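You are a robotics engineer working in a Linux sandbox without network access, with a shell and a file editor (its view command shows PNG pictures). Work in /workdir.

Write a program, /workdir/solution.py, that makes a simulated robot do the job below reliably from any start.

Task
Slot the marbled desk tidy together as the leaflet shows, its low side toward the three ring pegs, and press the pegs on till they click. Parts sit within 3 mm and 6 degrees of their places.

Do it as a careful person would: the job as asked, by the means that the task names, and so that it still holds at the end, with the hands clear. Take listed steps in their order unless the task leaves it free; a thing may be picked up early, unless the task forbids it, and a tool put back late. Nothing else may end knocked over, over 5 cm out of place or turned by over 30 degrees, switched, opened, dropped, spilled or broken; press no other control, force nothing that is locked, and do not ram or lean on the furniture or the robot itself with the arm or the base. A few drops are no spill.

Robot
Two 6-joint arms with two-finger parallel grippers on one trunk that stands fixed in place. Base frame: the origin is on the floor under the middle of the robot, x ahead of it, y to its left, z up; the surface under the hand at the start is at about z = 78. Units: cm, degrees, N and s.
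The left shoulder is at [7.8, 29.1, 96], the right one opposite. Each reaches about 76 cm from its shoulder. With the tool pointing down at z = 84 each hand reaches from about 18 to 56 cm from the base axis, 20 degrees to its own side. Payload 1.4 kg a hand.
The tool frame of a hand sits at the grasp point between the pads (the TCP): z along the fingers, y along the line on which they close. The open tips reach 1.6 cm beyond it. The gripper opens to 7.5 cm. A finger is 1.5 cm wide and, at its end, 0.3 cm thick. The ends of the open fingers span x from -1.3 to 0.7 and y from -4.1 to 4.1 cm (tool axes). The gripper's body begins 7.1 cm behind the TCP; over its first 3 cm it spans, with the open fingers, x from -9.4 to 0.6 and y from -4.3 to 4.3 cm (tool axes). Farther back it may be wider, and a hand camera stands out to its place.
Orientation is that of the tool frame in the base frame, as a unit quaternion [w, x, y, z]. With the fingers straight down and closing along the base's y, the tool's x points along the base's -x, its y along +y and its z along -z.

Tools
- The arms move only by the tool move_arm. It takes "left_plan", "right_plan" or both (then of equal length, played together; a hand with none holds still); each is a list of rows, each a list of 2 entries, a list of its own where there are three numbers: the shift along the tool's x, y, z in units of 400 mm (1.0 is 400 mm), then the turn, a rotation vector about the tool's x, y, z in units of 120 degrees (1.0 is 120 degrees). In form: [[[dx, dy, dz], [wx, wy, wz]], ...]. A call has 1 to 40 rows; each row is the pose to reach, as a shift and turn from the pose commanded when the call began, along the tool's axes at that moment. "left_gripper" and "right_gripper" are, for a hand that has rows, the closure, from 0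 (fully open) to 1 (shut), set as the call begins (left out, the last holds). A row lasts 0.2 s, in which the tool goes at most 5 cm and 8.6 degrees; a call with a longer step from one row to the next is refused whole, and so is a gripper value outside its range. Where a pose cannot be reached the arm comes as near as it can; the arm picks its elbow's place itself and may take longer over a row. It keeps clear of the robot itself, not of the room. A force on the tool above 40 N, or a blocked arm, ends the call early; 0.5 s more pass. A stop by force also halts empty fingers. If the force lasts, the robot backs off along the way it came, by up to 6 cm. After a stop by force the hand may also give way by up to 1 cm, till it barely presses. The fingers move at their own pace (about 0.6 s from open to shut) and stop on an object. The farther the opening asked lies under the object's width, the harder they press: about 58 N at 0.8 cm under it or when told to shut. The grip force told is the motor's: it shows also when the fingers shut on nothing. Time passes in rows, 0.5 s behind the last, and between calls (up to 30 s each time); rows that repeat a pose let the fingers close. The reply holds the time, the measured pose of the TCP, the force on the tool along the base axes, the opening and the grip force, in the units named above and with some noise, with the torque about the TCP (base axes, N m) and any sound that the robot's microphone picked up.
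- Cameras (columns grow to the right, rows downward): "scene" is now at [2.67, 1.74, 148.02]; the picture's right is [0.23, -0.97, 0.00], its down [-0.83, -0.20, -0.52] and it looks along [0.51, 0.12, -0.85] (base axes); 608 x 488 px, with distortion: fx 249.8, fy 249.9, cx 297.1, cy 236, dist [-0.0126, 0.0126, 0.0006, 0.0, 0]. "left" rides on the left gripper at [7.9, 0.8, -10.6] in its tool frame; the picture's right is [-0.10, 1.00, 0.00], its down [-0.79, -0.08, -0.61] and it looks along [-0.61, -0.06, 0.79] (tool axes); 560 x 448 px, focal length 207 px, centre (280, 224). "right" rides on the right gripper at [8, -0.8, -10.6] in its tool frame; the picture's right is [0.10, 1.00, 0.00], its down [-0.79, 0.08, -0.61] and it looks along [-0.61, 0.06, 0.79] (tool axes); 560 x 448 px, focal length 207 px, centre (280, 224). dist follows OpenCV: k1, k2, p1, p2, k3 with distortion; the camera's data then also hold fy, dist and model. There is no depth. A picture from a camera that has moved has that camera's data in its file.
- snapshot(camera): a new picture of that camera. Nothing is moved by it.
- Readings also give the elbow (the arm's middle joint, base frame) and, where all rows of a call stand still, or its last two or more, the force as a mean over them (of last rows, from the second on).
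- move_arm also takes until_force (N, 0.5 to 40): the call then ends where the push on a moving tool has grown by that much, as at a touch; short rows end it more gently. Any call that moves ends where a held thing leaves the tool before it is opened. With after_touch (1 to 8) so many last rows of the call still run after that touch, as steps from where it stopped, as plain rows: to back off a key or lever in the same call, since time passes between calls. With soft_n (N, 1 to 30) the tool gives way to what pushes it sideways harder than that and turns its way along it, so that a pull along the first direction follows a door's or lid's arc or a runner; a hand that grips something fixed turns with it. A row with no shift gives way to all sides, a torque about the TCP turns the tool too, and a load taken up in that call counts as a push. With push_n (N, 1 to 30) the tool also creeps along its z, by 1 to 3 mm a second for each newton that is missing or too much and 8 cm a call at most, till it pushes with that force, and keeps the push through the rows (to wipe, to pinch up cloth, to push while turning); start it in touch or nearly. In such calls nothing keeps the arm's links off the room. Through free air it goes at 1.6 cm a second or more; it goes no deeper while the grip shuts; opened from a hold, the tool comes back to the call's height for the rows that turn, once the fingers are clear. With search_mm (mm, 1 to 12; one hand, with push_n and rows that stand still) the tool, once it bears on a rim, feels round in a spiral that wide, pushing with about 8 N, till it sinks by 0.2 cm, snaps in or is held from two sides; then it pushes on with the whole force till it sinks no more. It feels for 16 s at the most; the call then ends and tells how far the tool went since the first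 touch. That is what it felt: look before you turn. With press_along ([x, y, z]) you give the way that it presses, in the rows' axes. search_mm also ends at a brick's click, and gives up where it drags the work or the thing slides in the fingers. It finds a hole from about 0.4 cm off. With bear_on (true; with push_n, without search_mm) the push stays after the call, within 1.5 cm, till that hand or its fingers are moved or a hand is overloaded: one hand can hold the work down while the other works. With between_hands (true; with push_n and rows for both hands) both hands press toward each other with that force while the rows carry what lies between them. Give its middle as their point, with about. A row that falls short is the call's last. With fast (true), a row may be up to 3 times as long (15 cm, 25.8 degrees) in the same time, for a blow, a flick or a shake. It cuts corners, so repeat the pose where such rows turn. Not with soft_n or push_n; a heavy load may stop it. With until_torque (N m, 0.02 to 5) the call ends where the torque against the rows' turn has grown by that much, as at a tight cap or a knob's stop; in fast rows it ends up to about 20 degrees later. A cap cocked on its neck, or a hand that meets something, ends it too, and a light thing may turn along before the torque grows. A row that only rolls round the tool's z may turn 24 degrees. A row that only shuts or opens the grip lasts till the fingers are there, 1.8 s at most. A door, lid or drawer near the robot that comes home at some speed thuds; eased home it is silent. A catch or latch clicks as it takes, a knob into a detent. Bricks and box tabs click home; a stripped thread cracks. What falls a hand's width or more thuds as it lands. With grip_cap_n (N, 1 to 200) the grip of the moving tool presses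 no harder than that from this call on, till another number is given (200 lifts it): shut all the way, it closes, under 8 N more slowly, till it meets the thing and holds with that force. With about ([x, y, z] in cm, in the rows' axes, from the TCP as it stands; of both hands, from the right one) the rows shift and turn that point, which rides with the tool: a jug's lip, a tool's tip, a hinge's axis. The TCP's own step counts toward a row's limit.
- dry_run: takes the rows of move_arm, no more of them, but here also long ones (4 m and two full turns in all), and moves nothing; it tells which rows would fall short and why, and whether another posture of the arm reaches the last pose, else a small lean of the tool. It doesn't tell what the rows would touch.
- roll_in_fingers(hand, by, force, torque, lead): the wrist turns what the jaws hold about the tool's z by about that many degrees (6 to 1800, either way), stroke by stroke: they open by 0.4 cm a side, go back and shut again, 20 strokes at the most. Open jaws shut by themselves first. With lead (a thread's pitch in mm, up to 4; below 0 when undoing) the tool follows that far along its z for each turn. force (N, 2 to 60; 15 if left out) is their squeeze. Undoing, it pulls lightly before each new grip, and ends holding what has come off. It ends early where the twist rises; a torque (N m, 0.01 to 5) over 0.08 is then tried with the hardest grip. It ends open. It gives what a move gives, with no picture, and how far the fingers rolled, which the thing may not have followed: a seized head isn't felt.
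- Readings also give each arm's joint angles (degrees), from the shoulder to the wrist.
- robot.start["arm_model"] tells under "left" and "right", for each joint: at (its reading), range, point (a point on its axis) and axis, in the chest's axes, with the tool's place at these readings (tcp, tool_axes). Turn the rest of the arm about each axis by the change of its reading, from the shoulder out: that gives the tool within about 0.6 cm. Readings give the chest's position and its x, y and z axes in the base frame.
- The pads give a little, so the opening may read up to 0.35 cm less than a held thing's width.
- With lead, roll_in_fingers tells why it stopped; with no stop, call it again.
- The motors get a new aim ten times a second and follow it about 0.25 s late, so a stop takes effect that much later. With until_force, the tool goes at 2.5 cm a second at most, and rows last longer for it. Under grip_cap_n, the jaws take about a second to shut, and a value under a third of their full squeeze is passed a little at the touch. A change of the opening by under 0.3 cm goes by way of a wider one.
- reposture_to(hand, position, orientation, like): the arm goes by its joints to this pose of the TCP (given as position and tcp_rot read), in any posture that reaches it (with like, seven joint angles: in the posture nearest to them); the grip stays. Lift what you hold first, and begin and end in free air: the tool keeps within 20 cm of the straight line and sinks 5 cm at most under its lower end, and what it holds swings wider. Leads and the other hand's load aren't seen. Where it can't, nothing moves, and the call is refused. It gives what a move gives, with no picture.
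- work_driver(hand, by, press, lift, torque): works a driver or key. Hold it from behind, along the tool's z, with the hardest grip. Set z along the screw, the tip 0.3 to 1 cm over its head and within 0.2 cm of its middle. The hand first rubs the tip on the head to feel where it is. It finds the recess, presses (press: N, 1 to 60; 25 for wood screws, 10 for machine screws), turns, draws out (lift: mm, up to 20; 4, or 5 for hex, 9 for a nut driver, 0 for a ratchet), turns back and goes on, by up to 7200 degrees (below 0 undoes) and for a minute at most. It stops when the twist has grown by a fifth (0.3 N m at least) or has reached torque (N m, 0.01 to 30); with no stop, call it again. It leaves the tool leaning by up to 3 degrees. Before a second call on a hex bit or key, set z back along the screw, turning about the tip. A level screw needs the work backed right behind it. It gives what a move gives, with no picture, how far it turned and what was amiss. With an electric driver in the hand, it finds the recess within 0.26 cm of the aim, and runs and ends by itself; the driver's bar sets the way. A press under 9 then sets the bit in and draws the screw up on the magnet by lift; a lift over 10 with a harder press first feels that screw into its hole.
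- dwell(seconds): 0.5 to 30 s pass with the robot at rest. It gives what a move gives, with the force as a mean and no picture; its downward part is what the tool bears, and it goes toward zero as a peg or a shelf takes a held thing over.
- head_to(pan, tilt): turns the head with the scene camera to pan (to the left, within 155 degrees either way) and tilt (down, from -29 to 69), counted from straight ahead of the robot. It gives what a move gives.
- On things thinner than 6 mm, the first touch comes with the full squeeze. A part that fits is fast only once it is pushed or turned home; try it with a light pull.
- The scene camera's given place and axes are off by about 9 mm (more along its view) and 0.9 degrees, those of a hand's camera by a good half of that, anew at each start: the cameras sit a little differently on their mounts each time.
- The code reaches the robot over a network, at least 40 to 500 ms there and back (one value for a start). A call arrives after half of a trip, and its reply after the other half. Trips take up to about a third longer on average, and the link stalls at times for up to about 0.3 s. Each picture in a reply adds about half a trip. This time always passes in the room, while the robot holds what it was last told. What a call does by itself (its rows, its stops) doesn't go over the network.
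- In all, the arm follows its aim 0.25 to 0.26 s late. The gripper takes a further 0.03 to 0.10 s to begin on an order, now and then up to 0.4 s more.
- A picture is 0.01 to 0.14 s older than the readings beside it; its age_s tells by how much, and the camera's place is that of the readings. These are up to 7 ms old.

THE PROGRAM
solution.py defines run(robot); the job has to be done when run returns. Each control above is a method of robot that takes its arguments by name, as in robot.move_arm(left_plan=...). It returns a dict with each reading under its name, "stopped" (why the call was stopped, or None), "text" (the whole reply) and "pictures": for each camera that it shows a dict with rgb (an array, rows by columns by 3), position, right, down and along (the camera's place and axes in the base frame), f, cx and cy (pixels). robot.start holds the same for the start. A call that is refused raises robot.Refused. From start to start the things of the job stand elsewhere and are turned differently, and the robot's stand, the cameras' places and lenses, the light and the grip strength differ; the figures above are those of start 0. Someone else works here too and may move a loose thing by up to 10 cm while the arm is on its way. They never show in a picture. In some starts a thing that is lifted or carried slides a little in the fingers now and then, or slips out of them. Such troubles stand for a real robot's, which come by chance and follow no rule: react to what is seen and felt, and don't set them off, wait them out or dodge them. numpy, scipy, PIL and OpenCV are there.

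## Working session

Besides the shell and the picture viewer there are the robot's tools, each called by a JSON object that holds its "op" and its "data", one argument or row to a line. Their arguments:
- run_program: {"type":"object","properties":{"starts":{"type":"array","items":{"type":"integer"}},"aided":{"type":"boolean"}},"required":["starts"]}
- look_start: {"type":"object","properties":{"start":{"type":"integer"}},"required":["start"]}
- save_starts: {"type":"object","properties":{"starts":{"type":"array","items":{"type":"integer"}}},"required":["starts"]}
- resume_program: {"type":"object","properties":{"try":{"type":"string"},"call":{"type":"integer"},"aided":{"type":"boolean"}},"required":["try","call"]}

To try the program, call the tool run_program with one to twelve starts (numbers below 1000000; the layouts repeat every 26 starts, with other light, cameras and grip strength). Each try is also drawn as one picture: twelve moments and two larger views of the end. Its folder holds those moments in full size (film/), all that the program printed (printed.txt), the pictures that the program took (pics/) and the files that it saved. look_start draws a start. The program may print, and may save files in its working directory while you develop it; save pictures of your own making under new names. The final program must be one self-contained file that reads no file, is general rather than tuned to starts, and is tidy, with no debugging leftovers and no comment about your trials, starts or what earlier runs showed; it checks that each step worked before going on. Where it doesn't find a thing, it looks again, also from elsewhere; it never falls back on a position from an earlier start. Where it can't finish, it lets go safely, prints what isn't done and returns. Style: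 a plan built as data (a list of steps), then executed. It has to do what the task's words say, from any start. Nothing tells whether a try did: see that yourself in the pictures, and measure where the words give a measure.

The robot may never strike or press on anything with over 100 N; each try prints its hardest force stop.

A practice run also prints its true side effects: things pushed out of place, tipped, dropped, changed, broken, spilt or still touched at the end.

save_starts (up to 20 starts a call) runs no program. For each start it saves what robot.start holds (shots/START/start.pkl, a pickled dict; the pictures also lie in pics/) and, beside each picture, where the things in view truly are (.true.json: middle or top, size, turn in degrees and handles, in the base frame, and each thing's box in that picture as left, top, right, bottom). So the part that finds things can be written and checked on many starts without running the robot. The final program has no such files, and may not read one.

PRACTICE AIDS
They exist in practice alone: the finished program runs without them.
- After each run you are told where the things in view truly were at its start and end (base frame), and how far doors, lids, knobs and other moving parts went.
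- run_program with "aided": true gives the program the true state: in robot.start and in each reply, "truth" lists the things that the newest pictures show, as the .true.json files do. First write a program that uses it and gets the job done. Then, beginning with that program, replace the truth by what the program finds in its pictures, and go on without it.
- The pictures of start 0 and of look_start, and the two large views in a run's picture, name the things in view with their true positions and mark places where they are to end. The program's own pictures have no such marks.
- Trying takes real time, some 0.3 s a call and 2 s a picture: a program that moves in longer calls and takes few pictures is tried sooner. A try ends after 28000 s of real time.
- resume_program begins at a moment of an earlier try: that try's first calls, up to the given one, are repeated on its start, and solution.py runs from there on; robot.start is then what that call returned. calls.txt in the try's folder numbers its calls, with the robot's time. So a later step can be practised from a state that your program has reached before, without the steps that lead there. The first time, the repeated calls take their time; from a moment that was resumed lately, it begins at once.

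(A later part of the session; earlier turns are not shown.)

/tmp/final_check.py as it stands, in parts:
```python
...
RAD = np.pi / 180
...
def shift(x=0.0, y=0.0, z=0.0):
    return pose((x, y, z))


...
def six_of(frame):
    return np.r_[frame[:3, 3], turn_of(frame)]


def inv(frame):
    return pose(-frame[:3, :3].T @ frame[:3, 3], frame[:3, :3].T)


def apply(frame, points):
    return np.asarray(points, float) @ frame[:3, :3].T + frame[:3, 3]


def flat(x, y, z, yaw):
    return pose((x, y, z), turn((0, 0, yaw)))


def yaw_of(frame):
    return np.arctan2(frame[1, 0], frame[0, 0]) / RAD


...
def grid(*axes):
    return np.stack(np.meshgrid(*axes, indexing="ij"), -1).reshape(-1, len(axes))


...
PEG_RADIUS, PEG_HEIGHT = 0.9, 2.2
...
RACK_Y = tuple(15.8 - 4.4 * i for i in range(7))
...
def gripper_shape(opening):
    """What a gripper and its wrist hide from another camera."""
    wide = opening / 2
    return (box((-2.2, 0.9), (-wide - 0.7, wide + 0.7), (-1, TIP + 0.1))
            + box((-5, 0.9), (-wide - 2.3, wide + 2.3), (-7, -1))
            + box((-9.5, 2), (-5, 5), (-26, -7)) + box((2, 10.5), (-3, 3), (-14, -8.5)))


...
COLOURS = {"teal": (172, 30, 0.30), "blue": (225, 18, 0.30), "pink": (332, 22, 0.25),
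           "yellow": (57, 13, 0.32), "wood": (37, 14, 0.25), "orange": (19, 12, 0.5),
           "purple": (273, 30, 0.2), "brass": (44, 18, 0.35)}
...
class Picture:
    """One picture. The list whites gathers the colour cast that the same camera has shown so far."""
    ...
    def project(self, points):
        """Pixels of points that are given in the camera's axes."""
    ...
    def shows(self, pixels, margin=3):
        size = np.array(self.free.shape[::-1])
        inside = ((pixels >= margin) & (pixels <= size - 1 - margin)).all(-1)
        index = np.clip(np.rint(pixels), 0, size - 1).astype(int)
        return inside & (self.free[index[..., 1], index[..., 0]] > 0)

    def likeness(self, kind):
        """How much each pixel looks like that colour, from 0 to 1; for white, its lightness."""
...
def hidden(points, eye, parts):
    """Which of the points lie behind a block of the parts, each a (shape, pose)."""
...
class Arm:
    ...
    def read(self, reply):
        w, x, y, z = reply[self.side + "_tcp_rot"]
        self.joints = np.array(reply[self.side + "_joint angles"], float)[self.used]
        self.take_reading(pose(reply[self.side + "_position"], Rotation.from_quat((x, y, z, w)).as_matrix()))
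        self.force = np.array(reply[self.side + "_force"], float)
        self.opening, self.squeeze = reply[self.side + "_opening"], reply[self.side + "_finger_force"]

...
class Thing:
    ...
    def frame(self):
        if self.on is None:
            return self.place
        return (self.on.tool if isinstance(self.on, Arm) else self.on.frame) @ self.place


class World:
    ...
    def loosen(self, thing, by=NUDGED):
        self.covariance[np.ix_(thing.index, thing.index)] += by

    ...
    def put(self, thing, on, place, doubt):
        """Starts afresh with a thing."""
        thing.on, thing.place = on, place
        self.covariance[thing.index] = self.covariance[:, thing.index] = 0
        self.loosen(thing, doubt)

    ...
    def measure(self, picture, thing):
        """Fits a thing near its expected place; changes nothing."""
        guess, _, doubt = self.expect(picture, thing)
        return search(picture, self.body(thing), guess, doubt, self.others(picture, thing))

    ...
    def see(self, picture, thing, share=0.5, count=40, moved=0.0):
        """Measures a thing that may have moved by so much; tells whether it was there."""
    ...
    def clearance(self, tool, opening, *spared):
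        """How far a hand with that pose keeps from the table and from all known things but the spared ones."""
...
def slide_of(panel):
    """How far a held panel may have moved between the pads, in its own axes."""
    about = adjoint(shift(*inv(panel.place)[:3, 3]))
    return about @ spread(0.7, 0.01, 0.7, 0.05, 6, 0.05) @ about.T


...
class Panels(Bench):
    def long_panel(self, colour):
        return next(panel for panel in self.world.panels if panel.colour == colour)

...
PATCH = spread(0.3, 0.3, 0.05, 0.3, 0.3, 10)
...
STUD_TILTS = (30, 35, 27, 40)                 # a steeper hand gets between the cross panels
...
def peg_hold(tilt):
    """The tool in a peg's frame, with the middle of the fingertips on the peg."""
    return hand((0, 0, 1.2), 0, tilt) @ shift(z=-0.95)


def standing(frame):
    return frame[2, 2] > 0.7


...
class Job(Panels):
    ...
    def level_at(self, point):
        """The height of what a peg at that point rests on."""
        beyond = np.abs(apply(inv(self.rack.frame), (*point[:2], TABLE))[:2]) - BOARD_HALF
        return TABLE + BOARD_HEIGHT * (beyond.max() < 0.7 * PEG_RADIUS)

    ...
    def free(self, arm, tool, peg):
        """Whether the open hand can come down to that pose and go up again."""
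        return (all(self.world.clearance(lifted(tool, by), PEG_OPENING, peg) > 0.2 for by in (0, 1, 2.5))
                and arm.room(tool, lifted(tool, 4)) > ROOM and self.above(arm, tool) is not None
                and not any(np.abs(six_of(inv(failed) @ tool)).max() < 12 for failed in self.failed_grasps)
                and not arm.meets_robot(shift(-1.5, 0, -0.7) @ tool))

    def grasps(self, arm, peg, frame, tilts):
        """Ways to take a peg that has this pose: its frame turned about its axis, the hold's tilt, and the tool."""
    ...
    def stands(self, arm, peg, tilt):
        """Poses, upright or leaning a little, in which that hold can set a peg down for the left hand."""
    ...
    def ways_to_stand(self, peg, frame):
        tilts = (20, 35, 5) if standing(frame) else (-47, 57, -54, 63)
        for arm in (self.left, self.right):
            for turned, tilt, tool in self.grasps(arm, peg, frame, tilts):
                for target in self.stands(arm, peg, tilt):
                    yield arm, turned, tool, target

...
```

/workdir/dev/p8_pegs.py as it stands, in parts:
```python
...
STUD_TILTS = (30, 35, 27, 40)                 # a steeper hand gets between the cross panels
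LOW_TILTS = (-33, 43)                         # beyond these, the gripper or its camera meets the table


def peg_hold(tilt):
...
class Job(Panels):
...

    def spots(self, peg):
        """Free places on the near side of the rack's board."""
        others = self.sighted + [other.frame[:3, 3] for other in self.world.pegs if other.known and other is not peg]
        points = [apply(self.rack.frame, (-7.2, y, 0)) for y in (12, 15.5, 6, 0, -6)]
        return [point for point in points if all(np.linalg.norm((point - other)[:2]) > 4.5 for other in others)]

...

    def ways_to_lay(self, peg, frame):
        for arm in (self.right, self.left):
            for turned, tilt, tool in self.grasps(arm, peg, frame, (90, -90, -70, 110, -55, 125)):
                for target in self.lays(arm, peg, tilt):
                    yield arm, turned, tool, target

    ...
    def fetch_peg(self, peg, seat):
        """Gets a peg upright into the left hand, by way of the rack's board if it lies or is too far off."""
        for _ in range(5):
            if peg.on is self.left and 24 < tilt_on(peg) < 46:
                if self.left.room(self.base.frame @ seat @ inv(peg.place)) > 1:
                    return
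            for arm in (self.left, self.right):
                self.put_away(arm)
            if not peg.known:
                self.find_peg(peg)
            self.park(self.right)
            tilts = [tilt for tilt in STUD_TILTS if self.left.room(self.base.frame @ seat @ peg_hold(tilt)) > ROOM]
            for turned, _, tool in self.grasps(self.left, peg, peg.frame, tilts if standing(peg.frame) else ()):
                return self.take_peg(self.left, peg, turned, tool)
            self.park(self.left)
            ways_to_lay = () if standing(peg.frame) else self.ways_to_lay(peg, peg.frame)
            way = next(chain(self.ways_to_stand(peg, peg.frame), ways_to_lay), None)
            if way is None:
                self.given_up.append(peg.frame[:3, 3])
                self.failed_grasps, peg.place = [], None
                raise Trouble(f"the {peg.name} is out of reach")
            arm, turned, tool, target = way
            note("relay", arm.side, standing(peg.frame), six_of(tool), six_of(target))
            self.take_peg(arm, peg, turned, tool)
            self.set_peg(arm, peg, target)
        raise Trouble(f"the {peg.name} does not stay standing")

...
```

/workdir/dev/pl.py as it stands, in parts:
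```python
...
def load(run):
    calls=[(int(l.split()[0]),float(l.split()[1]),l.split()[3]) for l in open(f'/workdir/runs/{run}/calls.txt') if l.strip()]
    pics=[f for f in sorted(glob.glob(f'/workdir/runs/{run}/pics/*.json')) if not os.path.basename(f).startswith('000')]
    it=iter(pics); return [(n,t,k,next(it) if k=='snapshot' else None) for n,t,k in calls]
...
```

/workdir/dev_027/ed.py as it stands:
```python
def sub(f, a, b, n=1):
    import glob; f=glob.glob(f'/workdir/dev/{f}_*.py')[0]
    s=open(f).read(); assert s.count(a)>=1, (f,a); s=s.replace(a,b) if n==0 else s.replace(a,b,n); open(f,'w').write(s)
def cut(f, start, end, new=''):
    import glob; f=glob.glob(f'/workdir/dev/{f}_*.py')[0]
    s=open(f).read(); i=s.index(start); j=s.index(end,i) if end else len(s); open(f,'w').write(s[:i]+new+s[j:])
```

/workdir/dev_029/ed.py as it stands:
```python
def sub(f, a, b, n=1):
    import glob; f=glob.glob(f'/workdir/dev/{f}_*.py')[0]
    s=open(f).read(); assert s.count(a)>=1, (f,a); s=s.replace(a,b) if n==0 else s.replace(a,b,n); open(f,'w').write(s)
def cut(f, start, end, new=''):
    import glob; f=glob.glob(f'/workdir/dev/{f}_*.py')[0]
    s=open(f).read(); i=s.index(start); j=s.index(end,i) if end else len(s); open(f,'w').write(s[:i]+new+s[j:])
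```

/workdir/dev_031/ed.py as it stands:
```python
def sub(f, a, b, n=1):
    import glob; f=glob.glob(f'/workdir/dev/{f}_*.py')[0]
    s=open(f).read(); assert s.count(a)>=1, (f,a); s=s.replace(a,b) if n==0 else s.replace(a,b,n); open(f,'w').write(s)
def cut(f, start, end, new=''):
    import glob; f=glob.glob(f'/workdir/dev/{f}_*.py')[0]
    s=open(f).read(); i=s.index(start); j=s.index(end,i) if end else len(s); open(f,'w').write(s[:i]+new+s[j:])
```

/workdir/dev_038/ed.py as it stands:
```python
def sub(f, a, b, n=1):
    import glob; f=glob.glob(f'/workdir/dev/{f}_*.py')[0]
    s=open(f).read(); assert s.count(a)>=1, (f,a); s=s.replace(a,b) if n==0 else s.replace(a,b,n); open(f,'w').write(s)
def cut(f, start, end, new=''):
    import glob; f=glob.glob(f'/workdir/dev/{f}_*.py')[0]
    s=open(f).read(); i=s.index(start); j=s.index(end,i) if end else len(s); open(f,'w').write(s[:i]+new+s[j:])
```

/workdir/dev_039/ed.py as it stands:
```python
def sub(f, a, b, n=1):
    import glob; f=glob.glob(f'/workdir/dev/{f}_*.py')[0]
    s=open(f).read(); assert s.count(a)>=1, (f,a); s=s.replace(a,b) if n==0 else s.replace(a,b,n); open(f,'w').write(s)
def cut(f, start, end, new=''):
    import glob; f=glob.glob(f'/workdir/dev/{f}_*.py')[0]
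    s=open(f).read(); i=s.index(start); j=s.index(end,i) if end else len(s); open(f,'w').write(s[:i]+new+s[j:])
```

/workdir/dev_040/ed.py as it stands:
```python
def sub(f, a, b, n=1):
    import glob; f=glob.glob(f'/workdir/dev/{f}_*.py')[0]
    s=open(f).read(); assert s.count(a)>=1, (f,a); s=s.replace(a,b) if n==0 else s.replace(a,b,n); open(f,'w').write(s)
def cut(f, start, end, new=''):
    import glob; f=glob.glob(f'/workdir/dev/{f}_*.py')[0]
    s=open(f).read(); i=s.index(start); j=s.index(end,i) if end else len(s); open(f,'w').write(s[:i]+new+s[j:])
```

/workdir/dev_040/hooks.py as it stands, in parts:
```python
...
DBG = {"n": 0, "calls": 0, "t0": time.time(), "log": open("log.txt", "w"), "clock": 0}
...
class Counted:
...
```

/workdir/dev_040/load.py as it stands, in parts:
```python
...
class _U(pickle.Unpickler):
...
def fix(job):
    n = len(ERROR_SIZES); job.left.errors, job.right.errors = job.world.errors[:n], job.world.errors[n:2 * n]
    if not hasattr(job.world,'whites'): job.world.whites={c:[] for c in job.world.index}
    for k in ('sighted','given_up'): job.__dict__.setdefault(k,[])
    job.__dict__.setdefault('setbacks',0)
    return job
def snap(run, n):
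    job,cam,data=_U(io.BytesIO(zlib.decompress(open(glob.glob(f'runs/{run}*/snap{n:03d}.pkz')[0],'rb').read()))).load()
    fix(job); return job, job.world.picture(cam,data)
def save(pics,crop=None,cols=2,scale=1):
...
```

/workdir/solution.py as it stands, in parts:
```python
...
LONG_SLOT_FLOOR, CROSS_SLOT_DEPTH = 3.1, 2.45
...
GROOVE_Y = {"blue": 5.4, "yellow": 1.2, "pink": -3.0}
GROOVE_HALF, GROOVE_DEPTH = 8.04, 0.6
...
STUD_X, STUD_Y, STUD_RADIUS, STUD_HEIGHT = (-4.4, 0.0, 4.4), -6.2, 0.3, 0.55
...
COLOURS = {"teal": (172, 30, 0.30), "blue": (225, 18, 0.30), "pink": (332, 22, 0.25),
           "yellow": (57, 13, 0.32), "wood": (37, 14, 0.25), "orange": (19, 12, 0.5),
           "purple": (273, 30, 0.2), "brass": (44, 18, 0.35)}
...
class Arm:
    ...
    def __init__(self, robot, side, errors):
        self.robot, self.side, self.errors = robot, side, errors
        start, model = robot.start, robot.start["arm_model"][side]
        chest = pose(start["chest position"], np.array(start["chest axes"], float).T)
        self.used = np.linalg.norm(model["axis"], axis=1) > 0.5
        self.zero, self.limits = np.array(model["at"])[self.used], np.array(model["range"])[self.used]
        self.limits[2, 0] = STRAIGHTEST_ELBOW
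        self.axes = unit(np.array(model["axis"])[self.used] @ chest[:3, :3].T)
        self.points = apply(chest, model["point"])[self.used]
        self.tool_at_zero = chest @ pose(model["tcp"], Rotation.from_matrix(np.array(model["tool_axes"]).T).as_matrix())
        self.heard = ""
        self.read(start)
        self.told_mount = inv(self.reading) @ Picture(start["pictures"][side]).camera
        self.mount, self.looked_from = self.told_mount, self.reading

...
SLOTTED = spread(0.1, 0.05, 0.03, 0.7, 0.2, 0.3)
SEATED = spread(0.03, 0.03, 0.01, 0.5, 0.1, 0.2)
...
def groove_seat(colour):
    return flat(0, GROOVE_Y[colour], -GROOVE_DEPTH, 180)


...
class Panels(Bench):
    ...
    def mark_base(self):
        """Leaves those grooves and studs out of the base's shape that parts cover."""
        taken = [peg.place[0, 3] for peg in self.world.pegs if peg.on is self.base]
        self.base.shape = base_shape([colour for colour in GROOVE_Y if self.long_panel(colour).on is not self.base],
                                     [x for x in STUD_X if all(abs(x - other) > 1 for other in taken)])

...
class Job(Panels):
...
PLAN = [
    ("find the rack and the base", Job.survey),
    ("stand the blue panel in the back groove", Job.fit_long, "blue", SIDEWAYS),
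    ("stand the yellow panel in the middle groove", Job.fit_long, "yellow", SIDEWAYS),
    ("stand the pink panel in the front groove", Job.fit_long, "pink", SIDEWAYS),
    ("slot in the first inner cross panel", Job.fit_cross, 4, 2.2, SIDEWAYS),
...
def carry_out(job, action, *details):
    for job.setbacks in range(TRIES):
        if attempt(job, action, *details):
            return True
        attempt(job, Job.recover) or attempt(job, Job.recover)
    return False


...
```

View /workdir/pics/a.png

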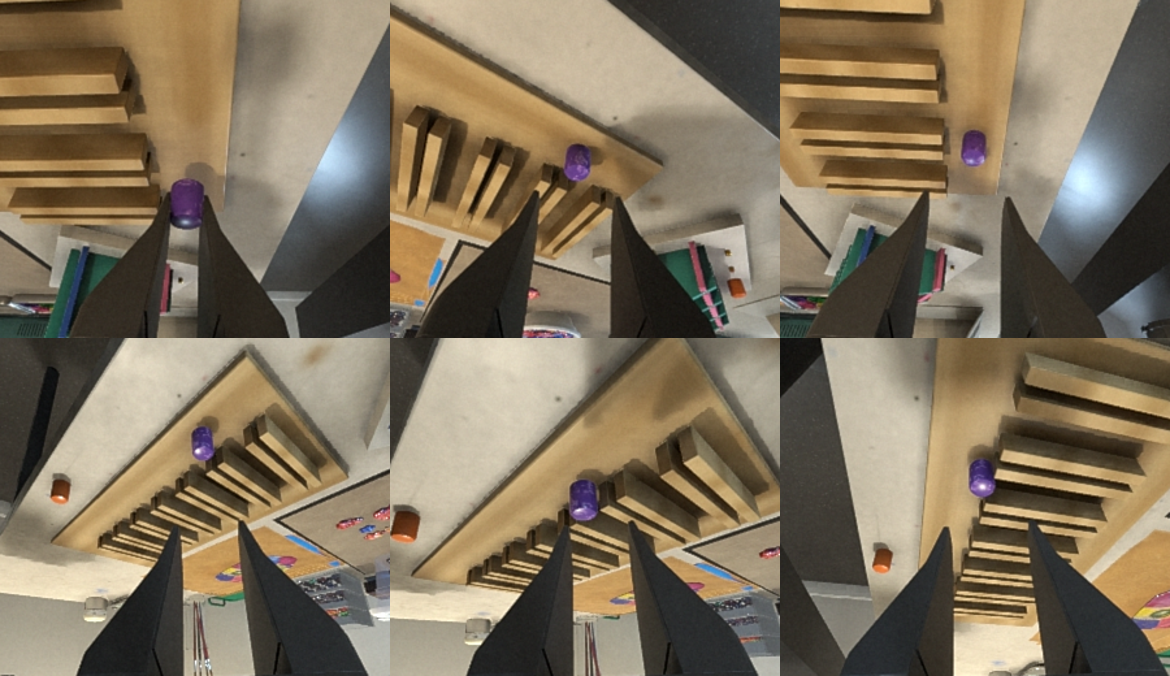

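View /workdir/pics/b.png

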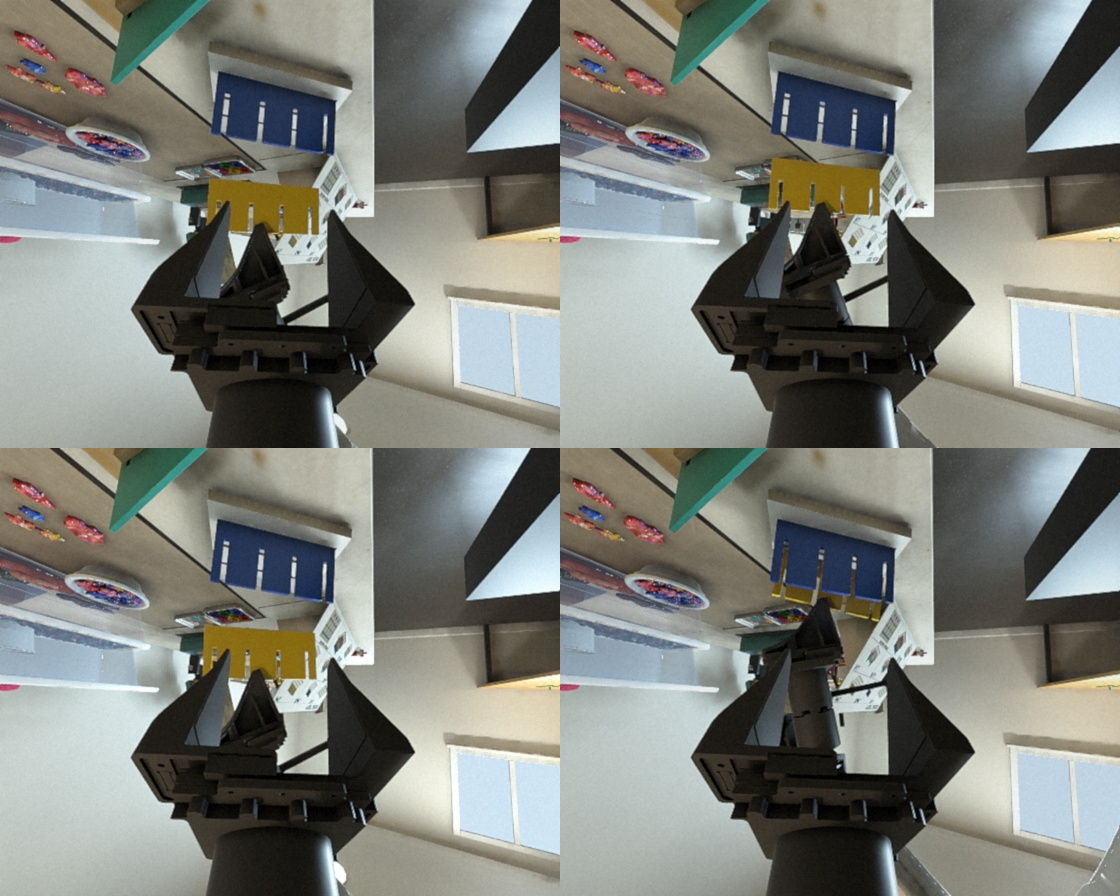

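```bash
cd /workdir; cat dev/load.py; cat > /tmp/y.py <<'E'
import sys,json,glob,numpy as np,cv2
sys.path.insert(0,'/workdir'); import final_041 as S
from PIL import Image
def data(f):
    d=json.load(open(f[:-4]+'.json')); d['rgb']=np.array(Image.open(f).convert('RGB')); return d
wh=[];out=[]
for f in sorted(glob.glob('runs/043_start270/pics/*_right.png'))[1:]:
    p=S.Picture(data(f),wh); n=f.split('/')[-1]
    if n[:3] in('113','117','148'):
        y={'113':195,'117':170,'148':190}[n[:3]]
        print(n,np.median(wh,0),'hsv panel',p.hsv[y-4:y+4,240:300].reshape(-1,3).mean(0),'like',p.likeness('yellow')[y-4:y+4,240:300].mean(), 'raw',data(f)['rgb'][y-4:y+4,240:300].reshape(-1,3).mean(0))
        out.append(np.hstack([np.clip(p.rgb,0,255),np.repeat(p.likeness('yellow')[...,None]*255,3,2)]).astype(np.uint8)[130:270].reshape(140,2,560,3)[:,:,170:370].reshape(140,400,3))
    if n[:3]>'150': break
Image.fromarray(np.vstack(out[:2])).resize((1200,840),Image.BICUBIC).save('pics/a.png')
E
python3 /tmp/y.py; grep -h "see right yellow panel\|see left yellow panel" runs/040_*/log.txt runs/039_*/log.txt runs/042_*/log.txt | awk '{print $4,$7}' | sort | awk '{a[$1]=a[$1]" "$2} END{for(k in a)print k,a[k]}' | cut -c1-900
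```

```text
import glob, json, pickle, zlib, io, time, sys
for f in sorted(glob.glob('dev/p[1-9]_*.py'))+['dev/dbg.py']: exec(compile(open(f).read(),f,'exec'))
np.set_printoptions(precision=2, suppress=True, linewidth=200)
def note(*a): print('   ',*a)
class Fake:
    class Refused(Exception): pass
    def __init__(s,st): s.start=st
    def dry_run(s,**k): return {'text':''}
def truth(s):
    th={}
    for c in ['scene','left','right']:
        for t in json.load(open(f'shots/{s}/pics/000_{c}.true.json'))['things']: th[(t['name'],tuple(t['centre']))]=t
    return list(th.values())
OV=[]
def overlay(picture, found, tag=''):
    if not hasattr(picture, "im"):
        picture.im = cv2.resize(np.clip(picture.rgb, 0, 255).astype(np.uint8), None, fx=2, fy=2, interpolation=cv2.INTER_CUBIC)
    px = picture.project(apply(found.frame, found.outline.points))
    for p, h in zip(px, found.hits):
        cv2.circle(picture.im, tuple(np.rint(((p + .5) * 2 - .5) * 16).astype(int)), 14, (0, 255, 0) if h else (255, 0, 0), -1, cv2.LINE_AA, 4)
class _U(pickle.Unpickler):
    def persistent_load(s, n): return Fake(None) if n == "robot" else globals()[n]
def fix(job):
    n = len(ERROR_SIZES); job.left.errors, job.right.errors = job.world.errors[:n], job.world.errors[n:2 * n]
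    if not hasattr(job.world,'whites'): job.world.whites={c:[] for c in job.world.index}
    for k in ('sighted','given_up'): job.__dict__.setdefault(k,[])
    job.__dict__.setdefault('setbacks',0)
    return job
def snap(run, n):
    job,cam,data=_U(io.BytesIO(zlib.decompress(open(glob.glob(f'runs/{run}*/snap{n:03d}.pkz')[0],'rb').read()))).load()
    fix(job); return job, job.world.picture(cam,data)
def save(pics,crop=None,cols=2,scale=1):
    from PIL import Image
    ims=[Image.fromarray(getattr(p,'im',None) if hasattr(p,'im') else cv2.resize(np.clip(p.rgb,0,255).astype(np.uint8),None,fx=2,fy=2)) for p in pics]
    if crop: ims=[i.crop(crop) for i in ims]
    ims=[i.resize((int(i.width*scale),int(i.height*scale))) for i in ims]
    w=max(i.width for i in ims);h=max(i.height for i in ims)
    M=Image.new('RGB',(w*min(cols,len(ims)),h*((len(ims)+cols-1)//cols)))
    for k,i in enumerate(ims): M.paste(i,((k%cols)*w,(k//cols)*h))
    M.save('pics/a.png')

import sys as _sys
_init = Fit.__init__
def _fit_init(s, frame, tipped, information, hits):
    _init(s, frame, tipped, information, hits); s.hits = hits; s.outline = _sys._getframe(1).f_locals["outline"]
Fit.__init__ = _fit_init
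113_right.png [0.9817651 1.022574  0.9950862] hsv panel [43.232853    0.8754332   0.51747835] like 0.3819787 raw [129.55208333 101.925       16.37291667]
117_right.png [0.9820144 1.0226759 0.9948454] hsv panel [42.243267    0.80063766  0.51139885] like 0.24076213 raw [128.10833333 101.78125     25.12708333]
148_right.png [0.9847543  1.022879   0.99286985] hsv panel [43.545242    0.87023926  0.53911173] like 0.43003768 raw [135.37291667 107.04583333  17.65416667]
left  0.36 0.41 0.45 0.45 0.47 0.47 0.48 0.48 0.48 0.49 0.49 0.52 0.52 0.52 0.53 0.54 0.55 0.55 0.55 0.55 0.55 0.56 0.56 0.56 0.56 0.56 0.56 0.57 0.57 0.57 0.57 0.57 0.57 0.58 0.58 0.58 0.58 0.59 0.59 0.60 0.60 0.60 0.60 0.61 0.61 0.61 0.61 0.61 0.61 0.61 0.61 0.61 0.61 0.61 0.61 0.62 0.62 0.62 0.62 0.62 0.62 0.62 0.62 0.63 0.63 0.63 0.63 0.64 0.65 0.65 0.65 0.65 0.66 0.66 0.67 0.67 0.67 0.67 0.67 0.68 0.68 0.68 0.68 0.69 0.69 0.69 0.69 0.69 0.69 0.69 0.70 0.70 0.70 0.71 0.71 0.71 0.71 0.71 0.72 0.72 0.73 0.73 0.73 0.73 0.73 0.73 0.73 0.73 0.73 0.74 0.74 0.74 0.75 0.75 0.75 0.75 0.75 0.75 0.76 0.76 0.76 0.76 0.76 0.77 0.77 0.77 0.77 0.78 0.78 0.78 0.78 0.78 0.78 0.78 0.79 0.79 0.79 0.80 0.80 0.81 0.81 0.81 0.81 0.82 0.82 0.83 0.84 0.85 0.85 0.85 0.85 0.86 0.86 0.87 0.88 0.88 0.90 0.91 0.91 0.91 0.93 0.93 0.93 0.93 0.94 0.94 0.94 0.95 0.95 0.95 0.96 0.96 0.96 0.96
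right  0.04 0.04 0.05 0.07 0.44 0.46 0.46 0.48 0.50 0.52 0.54 0.55 0.56 0.57 0.58 0.59 0.60 0.61 0.62 0.62 0.64 0.64 0.64 0.64 0.66 0.67 0.67 0.68 0.68 0.68 0.69 0.69 0.69 0.69 0.69 0.70 0.70 0.70 0.70 0.70 0.70 0.71 0.71 0.71 0.71 0.71 0.71 0.71 0.71 0.71 0.71 0.72 0.72 0.72 0.72 0.73 0.73 0.73 0.73 0.73 0.73 0.73 0.73 0.74 0.74 0.74 0.74 0.75 0.75 0.75 0.75 0.76 0.76 0.76 0.77 0.77 0.77 0.78 0.78 0.78 0.79 0.79 0.79 0.79 0.79 0.79 0.79 0.79 0.79 0.80 0.80 0.80 0.80 0.81 0.81 0.82 0.82 0.83 0.83 0.83 0.83 0.83 0.84 0.84 0.85 0.85 0.85 0.85 0.85 0.85 0.86 0.86 0.86 0.88 0.88 0.88 0.88 0.88 0.88 0.88 0.89 0.89 0.89 0.89 0.89 0.89 0.89 0.89 0.90 0.90 0.90 0.90 0.90 0.90 0.90 0.91 0.91 0.92 0.92 0.93 0.93 0.93 0.94 0.94 0.94 0.95 0.95 0.96 0.97 0.97 0.98 0.98 1.00
```

View /workdir/pics/a.png

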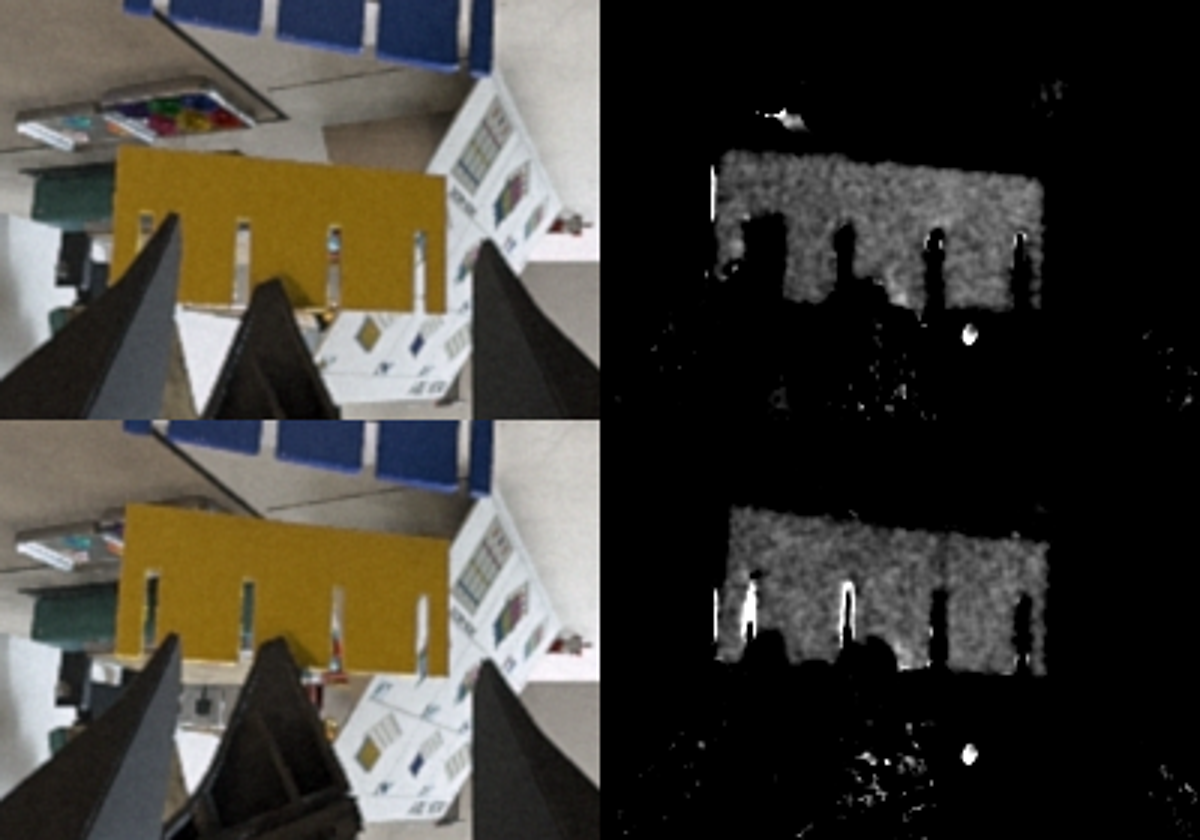

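```bash
cd /workdir; nproc; cat > /tmp/hs.py <<'E'
exec(open('dev/load.py').read())
def note(*a): pass
from multiprocessing import Pool
def one(run):
    rows=[]
    for f in sorted(glob.glob(f'runs/{run}/snap*.pkz'))[2:75:2]:
        try: job,p=snap(run,int(f[-7:-4]))
        except Exception as e: continue
        w=job.world; y=job.long_panel('yellow')
        for tag,th in (('y',y),('w',w.rack)):
            if not th.known: continue
            seen=inv(p.camera)@th.frame; eye=inv(seen)[:3,3]
            if tag=='y':
                if abs(eye[1])<6: continue
                pts=grid([-4.4,0,4.4],[0.3*np.sign(eye[1])],[2.5,4,5.5])
            else: pts=np.vstack([grid([-7,7],[-12,-4,4,12],[0.05]),grid([-3,0,3],np.array(RACK_Y)+np.sign(eye[1])*1.0,[1.2])])
            c=apply(seen,pts); px=p.project(c)
            oth=[(o.shape,inv(p.camera)@o.frame) for o in w.things if o.known and (o is not th or tag=='w')]+[(gripper_shape(a.opening),inv(p.camera)@a.tool) for a in w.arms.values() if a.side!=p.name]
            ok=p.shows(px)&(c[:,2]>3)&~hidden(c,np.zeros(3),oth)
            if ok.sum()>=4:
                v=p.hsv[np.rint(px[ok,1]).astype(int),np.rint(px[ok,0]).astype(int)]
                if tag=='y': rows.append((0,*np.median(v,0)))
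                else: rows+= [(1,*x) for x in v[::3]]
    return rows
runs=[r.split('/')[1] for r in sorted(glob.glob('runs/03[89]_*')+glob.glob('runs/04[02]_*'))]
with Pool(4) as P: R=np.array(sum(P.map(one,runs),[]))
np.save('/tmp/hs.npy',R)
for t,n in ((0,'yellow'),(1,'wood')):
    r=R[R[:,0]==t]; print(n,len(r))
    H,_,_=np.histogram2d(r[:,2],r[:,1],[np.arange(0.2,1.01,0.1),np.arange(27,73,3)])
    print('     ',np.arange(27,70,3)); [print('%.1f'%(0.2+0.1*i),h.astype(int)) for i,h in enumerate(H)]
E
time python3 /tmp/hs.py
```

```text
2
yellow 128
      [27 30 33 36 39 42 45 48 51 54 57 60 63 66 69]
0.2 [0 0 0 0 0 0 0 0 0 0 0 0 0 0 0]
0.3 [0 0 0 0 0 2 1 1 1 1 0 0 1 0 0]
0.4 [0 0 0 0 1 4 7 3 1 0 0 1 0 1 0]
0.5 [0 0 0 0 0 5 6 5 1 0 0 0 0 0 0]
0.6 [0 0 0 0 0 2 5 0 0 2 0 1 0 0 0]
0.7 [ 0  0  0  0  0  0  4  6 15 39  3  0  0  0  0]
0.8 [0 0 0 0 0 0 6 0 0 0 0 0 0 0 0]
0.9 [0 0 0 0 0 0 0 0 0 0 0 0 0 0 0]
wood 3103
      [27 30 33 36 39 42 45 48 51 54 57 60 63 66 69]
0.2 [ 5  8 12 31 87 43 15  7  7  4  4  1  0  1  2]
0.3 [ 49  45 347 369 138  23   6   4   3   2   3   1   1   3   3]
0.4 [ 59  87 207 172  44  20   8   5   4   0   1   0   0   0   0]
0.5 [ 11  53 165 103  43  12   5   1   0   0   0   0   0   0   0]
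0.6 [ 11  34 116  54  17   4   3   2   1   0   0   0   0   0   0]
0.7 [ 4 20 37 26 12  1  0  1  0  0  0  0  0  0  0]
0.8 [0 8 3 3 2 1 0 0 0 0 0 0 0 0 0]
0.9 [1 0 0 0 0 0 0 0 0 0 0 0 0 0 0]
real	0m31.429s
user	0m55.946s
sys	0m4.152s
```

```bash
cd /workdir; cat > /tmp/map.py <<'E'
exec(open('dev/load.py').read())
def note(*a): pass
from multiprocessing import Pool
RUN=sys.argv[1]
def state():
    i,c,job=_U(open(glob.glob(f'runs/{RUN}/state09_*.pkl')[0],'rb')).load(); return fix(job)
def one(xy):
    job=state(); peg=job.world.pegs[1]; job.sighted=[]
    job.world.pegs[2].place=None
    pt=apply(job.rack.frame,(*xy,0))
    rails=np.array(job.rack.shape.blocks)[1:]
    d=min(np.linalg.norm(np.maximum([max(-b[0,3]-xy[0],xy[0]-b[1,3]),max(-b[2,3]-xy[1],xy[1]-b[3,3])],0)) for b in rails)
    if d<0.9: return '#'
    job.world.put(peg,None,flat(*pt[:2],job.level_at(pt),0),PATCH)
    t=time.process_time()
    if any(True for _ in job.grasps(job.left,peg,peg.frame,STUD_TILTS)): return '.'
    return 'r' if next(job.ways_to_stand(peg,peg.frame),None) else 'X'
xs=[-7,-6.6,-6.3,-6,-5.7,-5.3,-4.8,-3,0,3,4.8,5.3,5.7,6,6.3,6.6,7]; ys=np.arange(7,11.5,0.4)
with Pool(4) as P: R=P.map(one,[(x,y) for x in xs for y in ys])
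print(state().rack.frame[:3,3])
for i,x in enumerate(xs): print('%5.1f'%x,' '.join(R[i*len(ys):(i+1)*len(ys)]))
E
time python3 /tmp/map.py 042_start248
```

```text
[ 44.24 -11.22  78.86]
 -7.0 . . . . . . . . . . . .
 -6.6 . . . . . . . . . . . .
 -6.3 . . . . . . . . . . . .
 -6.0 . . . . . X X r . . . .
 -5.7 # # # # X X X X # # # #
 -5.3 # # # # # X X # # # # #
 -4.8 # # # # # X X # # # # #
 -3.0 # # # # # X X # # # # #
  0.0 # # # # # X X # # # # #
  3.0 # # # # # X X # # # # #
  4.8 # # # # # X X # # # # #
  5.3 # # # # # X X # # # # #
  5.7 # # # # X X X X # # # #
  6.0 . . r r X X X X . . . .
  6.3 . . . . r X X . . . . .
  6.6 . . . . r r r . . . . .
  7.0 . . . . . . . . . . . .
real	0m15.486s
user	0m27.202s
sys	0m2.569s
```

```bash
cd /workdir; python3 - <<'E'
exec(open('dev/ed.py').read())
sub('p8','''LOW_TILTS = (-33, 43)                         # beyond these, the gripper or its camera meets the table
''','''LOW_TILTS = (-33, 43)                         # beyond these, the gripper or its camera meets the table
PINCHES = ((0.3, 0.3), (0, 0.6), (0.3, 0.7))  # how much farther back and higher the fingertips may take a peg
''')
sub('p8','''    def spots(self, peg):
''','''    def pinches(self, arm, peg):
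        """Like grasps, with the very tips: for a peg that stands close to the rails or between them."""
        for (back, higher), tilt, heading in product(PINCHES, (20, 35, 5, -10), (0, -45, 45, -70, 70, -90, 90)):
            turned = flat(*peg.frame[:3, 3], yaw_of(self.rack.frame) + heading)
            tool = turned @ shift(-back, 0, higher) @ peg_hold(tilt)
            if self.world.clearance(tool, 2 * PEG_RADIUS, peg) > 0.2 and self.free(arm, tool, peg):
                yield turned, tilt, tool

    def spots(self, peg):
''')
sub('p8','''    def ways_to_lay(self, peg, frame):
''','''    def ways_to_free(self, peg):
        for arm in (self.left, self.right):
            for turned, tilt, tool in self.pinches(arm, peg):
                for target in self.stands(arm, peg, tilt):
                    yield arm, turned, tool, target

    def ways_to_lay(self, peg, frame):
''')
sub('p8','''            ways_to_lay = () if standing(peg.frame) else self.ways_to_lay(peg, peg.frame)
            way = next(chain(self.ways_to_stand(peg, peg.frame), ways_to_lay), None)
''','''            last_ways = self.ways_to_free(peg) if standing(peg.frame) else self.ways_to_lay(peg, peg.frame)
            way = next(chain(self.ways_to_stand(peg, peg.frame), last_ways), None)
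''')
s=open('/tmp/map.py').read().replace("return 'r' if next(job.ways_to_stand(peg,peg.frame),None) else 'X'","""
    if next(job.ways_to_stand(peg,peg.frame),None): return 'r'
    w=next(job.ways_to_free(peg),None)
    if not w: return 'X'
    o=(inv(w[1])@w[2]@shift(z=0.95))[:3,3]
    return '%s%d/%d/%d'%(w[0].side[0],PINCHES.index((round(-o[0],1)+0,round(o[2]-1.2,1))),round(np.arcsin(-w[2][2,0])/RAD),round(yaw_of(w[1])-yaw_of(job.rack.frame)))""").replace("Pool(4)","Pool(2)").replace("ys=np.arange(7,11.5,0.4)","ys=np.arange(8.2,10.3,0.25)+float(sys.argv[2])")
open('/tmp/map.py','w').write(s)
E
time python3 /tmp/map.py 042_start248 0;  python3 /tmp/map.py 042_start225 -22
```

```text
[ 44.24 -11.22  78.86]
 -7.0 . . . . . . . . .
 -6.6 . . . . . . . . .
 -6.3 . . . . . . . . .
 -6.0 . . l0/35/0 l0/35/0 l0/35/0 l0/35/0 l0/35/0 . .
 -5.7 # # l2/35/-90 l2/20/-90 X l1/5/-90 X # #
 -5.3 # # # l2/20/-90 X l1/5/-90 # # #
 -4.8 # # # l2/20/-90 X l1/5/-90 # # #
 -3.0 # # # l2/20/-90 X l1/5/-90 # # #
  0.0 # # # X X X # # #
  3.0 # # # l2/20/-90 l1/20/-90 X # # #
  4.8 # # # l2/35/-90 X l2/20/-70 # # #
  5.3 # # # l2/35/-90 X l2/20/-70 # # #
  5.7 # # l2/35/-90 l2/35/-90 X l2/20/-70 X # #
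  6.0 r r l2/35/-90 l2/35/-90 X l2/20/-70 X . .
  6.3 . . r l1/35/0 l1/35/0 l1/35/0 . . .
  6.6 . . r r r . . . .
  7.0 . . . . . . . . .
[ 50.12 -20.79  78.82]
 -7.0 r r r r r r r r r
 -6.6 r r r r r r r r r
 -6.3 r r r r r r r r r
 -6.0 r r r r r r r r r
 -5.7 r r r r r r r # #
 -5.3 r r r r r r # # #
 -4.8 r r r r r r # # #
 -3.0 r r r r r0/-10/-90 r1/5/-90 # # #
  0.0 r r r r r0/-10/-90 r1/5/-90 # # #
  3.0 r r r r r0/-10/-90 r1/5/-90 # # #
  4.8 r r r r r r # # #
  5.3 r r r r r r # # #
  5.7 r r r r r r r # #
  6.0 r r r r r r r r r
  6.3 r r r r r r r r r
  6.6 r r r r r r r r r
  7.0 r r r r r r r r r
real	0m37.384s
user	1m3.268s
sys	0m5.625s
```

{"op": "save_starts", "data": {
  "starts": [282]
}}

```text
shots/282: start.pkl, pics/000_scene.true.json, pics/000_right.true.json, pics/000_left.true.json
```

```bash
cd /workdir; python3 - <<'E'
exec(open('dev/ed.py').read())
sub('p8','PINCHES = ((0.3, 0.3), (0, 0.6), (0.3, 0.7))  # how much farther back and higher the fingertips may take a peg\n','PINCHES = ((0.3, 0.3), (0, 0.6), (0.3, 0.7), (0.2, 0.8))  # how much farther back and higher a peg may be taken\n')
E
python3 /tmp/map.py 042_start248 0 | sed -n 5,16p
cat > /tmp/yel.py <<'E'
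exec(open('dev/load.py').read())
def note(*a): pass
from multiprocessing import Pool
import re
MID=[(57,13),(54.5,13),(53.5,14)]
def one(run):
    rows=[]
    L=open(f'runs/{run}/log.txt').read()
    ns=sorted({int(m) for m in re.findall(r'^ *(\d+) +\d+ see right yellow panel',L,re.M)})[:3]
    ns2=sorted({int(m) for m in re.findall(r'^ *(\d+) +\d+ see left rack',L,re.M)})[1:7:3]
    ns3=sorted({int(m) for m in re.findall(r'^ *(\d+) +\d+ see right base',L,re.M)})[14:30:8]
    for tag,nn in ((0,ns),(1,ns2),(2,ns3)):
      for n in nn:
        try: job,p=snap(run,n)
        except Exception: continue
        y=job.long_panel('yellow'); w=job.world
        if p.name!=('right','left','right')[tag]: continue
        th=(y,w.rack,w.base)[tag]
        if tag==0:
            if y.on is not job.left: continue
            w.see(p,w.base,0.38,25); w.loosen(y,slide_of(y))
        r=[];fr=[]
        for m,t in MID:
            COLOURS['yellow']=(m,t,0.32); p.maps={}
            f=w.measure(p,th); r.append(f.share); fr.append(f.frame)
        COLOURS['yellow']=(57,13,0.32)
        rows.append((tag,*r,*[np.linalg.norm(six_of(inv(fr[0])@x)[:3]) for x in fr[1:]]))
    return rows
runs=[r.split('/')[1] for r in sorted(glob.glob('runs/039_*')+glob.glob('runs/04[02]_*'))]
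with Pool(2) as P: R=np.array(sum(P.map(one,runs),[]))
for t,n in enumerate(('yellow held','rack','base')):
    r=R[R[:,0]==t][:,1:]; print(n,len(r),'mean',r.mean(0).round(3),'min',r.min(0),'max',r.max(0), 'worst drop',(r[:,1:3]-r[:,:1]).min(0))
E
time python3 /tmp/yel.py
```

```text
 -6.0 . . l0/35/0 l0/35/0 l0/35/0 l0/35/0 l0/35/0 . .
 -5.7 # # l2/35/-90 l2/20/-90 l3/20/-90 l1/5/-90 X # #
 -5.3 # # # l2/20/-90 l3/20/-90 l1/5/-90 # # #
 -4.8 # # # l2/20/-90 l3/20/-90 l1/5/-90 # # #
 -3.0 # # # l2/20/-90 l3/20/-90 l1/5/-90 # # #
  0.0 # # # X X X # # #
  3.0 # # # l2/20/-90 l1/20/-90 X # # #
  4.8 # # # l2/35/-90 X l2/20/-70 # # #
  5.3 # # # l2/35/-90 X l2/20/-70 # # #
  5.7 # # l2/35/-90 l2/35/-90 X l2/20/-70 X # #
  6.0 r r l2/35/-90 l2/35/-90 X l2/20/-70 X . .
  6.3 . . r l1/35/0 l1/35/0 l1/35/0 . . .
yellow held 39 mean [0.83 0.83 0.82 0.03 0.02] min [0.57 0.62 0.6  0.   0.  ] max [0.97 0.97 0.97 0.25 0.11] worst drop [-0.08 -0.12]
rack 56 mean [0.68 0.68 0.68 0.   0.  ] min [0.54 0.54 0.54 0.   0.  ] max [0.79 0.79 0.78 0.01 0.01] worst drop [-0.02 -0.02]
base 56 mean [0.73 0.74 0.74 0.   0.01] min [0.61 0.63 0.64 0.   0.  ] max [0.91 0.91 0.91 0.03 0.02] worst drop [-0.02 -0.03]
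real	0m47.954s
user	1m24.131s
sys	0m0.579s
```

```bash
cd /workdir; cmp solution.py final_041.py && echo "solution.py is final_041"; diff <(cat dev_041/p8_pegs.py) dev/p8_pegs.py; cat build.sh; tail -3 runs/043_start282/calls.txt
```

```text
solution.py is final_041
11a12
> PINCHES = ((0.3, 0.3), (0, 0.6), (0.3, 0.7), (0.2, 0.8))  # how much farther back and higher a peg may be taken
174a176,183
>     def pinches(self, arm, peg):
>         """Like grasps, with the very tips: for a peg that stands close to the rails or between them."""
>         for (back, higher), tilt, heading in product(PINCHES, (20, 35, 5, -10), (0, -45, 45, -70, 70, -90, 90)):
>             turned = flat(*peg.frame[:3, 3], yaw_of(self.rack.frame) + heading)
>             tool = turned @ shift(-back, 0, higher) @ peg_hold(tilt)
>             if self.world.clearance(tool, 2 * PEG_RADIUS, peg) > 0.2 and self.free(arm, tool, peg):
>                 yield turned, tilt, tool
> 
206a216,221
>     def ways_to_free(self, peg):
>         for arm in (self.left, self.right):
>             for turned, tilt, tool in self.pinches(arm, peg):
>                 for target in self.stands(arm, peg, tilt):
>                     yield arm, turned, tool, target
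> 
272,273c287,288
<             ways_to_lay = () if standing(peg.frame) else self.ways_to_lay(peg, peg.frame)
<             way = next(chain(self.ways_to_stand(peg, peg.frame), ways_to_lay), None)
---
>             last_ways = self.ways_to_free(peg) if standing(peg.frame) else self.ways_to_lay(peg, peg.frame)
>             way = next(chain(self.ways_to_stand(peg, peg.frame), last_ways), None)
#!/bin/bash
# build.sh [UPTO [statefile]]
cat dev/p[1-9]_*.py dev/hooks.py > solution.py
[ -n "$1" ] && echo "UPTO = $1" >> solution.py
[ -n "$2" ] && echo "RESUME = '$(base64 -w0 $2)'" >> solution.py
python3 -m py_compile solution.py && wc -l solution.py
442 697.9 s snapshot
443 700.6 s move_arm
444 703.5 s move_arm
```

```bash
cd /workdir; python3 - <<'E'
exec(open('dev/ed.py').read())
sub('p3','"yellow": (57, 13, 0.32)','"yellow": (54.5, 13, 0.32)')
E
./build.sh; python3 - <<'E'
import pickle, numpy as np
st=pickle.load(open('shots/282/start.pkl','rb'))
def plain(o):
    if isinstance(o,dict): return {k:plain(v) for k,v in o.items()}
    if isinstance(o,(list,tuple,np.ndarray)): return [plain(v) for v in o]
    return o.item() if isinstance(o,np.generic) else o
extra=plain({k:st[k] for k in ('arm_model','chest position','chest axes')})
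open('solution.py','a').write('''
EXTRA = %r
def run(robot):
    st = dict(robot.start); st.update(EXTRA)
    st["pictures"] = {s: robot.snapshot(camera=s)["pictures"][s] for s in ("left", "right")}
    DBG["robot"] = r = Counted(robot); r.start = st
    DBG["job"] = job = Job(r); w = job.world
    for c in GROOVE_Y: w.put(job.long_panel(c), job.base, groove_seat(c), SEATED)
    for _, a, *d in PLAN[4:8]:
        w.put(w.panels[d[0]], job.base, flat(d[1], GROOVE_Y["yellow"], LONG_SLOT_FLOOR - CROSS_SLOT_DEPTH - GROOVE_DEPTH, 90), SEATED)
    w.put(w.pegs[0], job.base, flat(STUD_X[0], STUD_Y, 0.1, 90), SLOTTED); job.mark_base()
    for name, action, *details in PLAN[:1] + PLAN[9:]:
        note("=====", name)
        if not carry_out(job, action, *details):
            print("NOT DONE", name); return
    print("done")
''' % (extra,))
E
python3 -m py_compile solution.py && echo ok
```

```text
2206 solution.py
ok
```

{"op": "resume_program", "data": {
  "try": "043_start282",
  "call": 444
}}

```text
start 282: the program ran to its end; ended at 873 s after 115 calls; force stops 0; side effects: none; picture: runs/045_start282/film.png
truly, at the start (base frame, cm): tidy base middle [38.5, 37.5, 79.1], turned -175.0 degrees; long panel middle [38.5, -0.9, 81.7], turned 0.0 degrees; long panel middle [38.5, -9.7, 82.5], turned 0.0 degrees; long panel middle [38.5, 7.9, 83.2], turned 0.0 degrees; cross panel middle [38.5, 12.3, 83.1], turned 0.0 degrees; cross panel middle [38.5, 3.5, 83.1], turned 0.0 degrees; cross panel middle [38.5, -5.3, 83.1], turned 180.0 degrees; cross panel middle [38.5, -14.1, 83.1], turned 0.0 degrees; ring peg middle [25.3, -7.0, 79.1], turned 69.0 degrees; ring peg middle [49.4, -18.9, 79.1], turned -143.0 degrees; ring peg middle [37.0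, -17.7, 80.0], turned 25.0 degrees; dial middle [52.5, -56.0, 82.8], turned to 0.0 degrees (shut 0.0, open 355.0); kitchen timer middle [52.5, -56.0, 79.7], turned -90.0 degrees; panel board middle [38.5, -3.5, 79.4], turned -90.0 degrees; bottle top middle [55.2, 44.9, 79.1], turned -67.0 degrees; rose charm middle [61.5, 16.5, 78.5], turned -90.0 degrees
truly, at the end (base frame, cm): tidy base middle [41.2, 29.4, 79.1], turned -120.0 degrees; long panel middle [38.6, 30.9, 81.7], turned 60.0 degrees; long panel middle [42.2, 28.8, 82.5], turned 60.0 degrees; long panel middle [45.9, 26.7, 83.2], turned 60.0 degrees; cross panel middle [43.3, 30.7, 83.8], turned -30.0 degrees; cross panel middle [38.9, 23.1, 83.8], turned -30.0 degrees; cross panel middle [41.1, 26.9, 83.8], turned -30.0 degrees; cross panel middle [45.6, 34.5, 83.8], turned -30.0 degrees; ring peg middle [33.7, 28.7, 80.7], turned 101.0 degrees; ring peg middle [35.9, 32.5, 80.7], turned -57.0 degrees; ring peg middle [38.1, 36.3, 80.7], turned 52.0 degrees; dial middle [52.5, -56.0, 82.8], turned to 0.0 degrees (shut 0.0, open 355.0); kitchen timer middle [52.5, -56.0, 79.7], turned -90.0 degrees; panel board middle [38.4, -3.4, 79.4], turned -90.0 degrees; bottle top middle [55.2, 44.9, 79.1], turned -67.0 degrees; steel beaker middle [64.5, -38.2, 81.5], turned -90.0 degrees
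truly, parts that move: dial turns from 0 (shut) to 355 (open) degrees: 0 at the start, 0 to 0 on the way, 0 at the end; kitchen scale tare button slides from 0 (shut) to 2 (open) mm: -0 at the start, -0 to -0 on the way, -0 at the end
done
```

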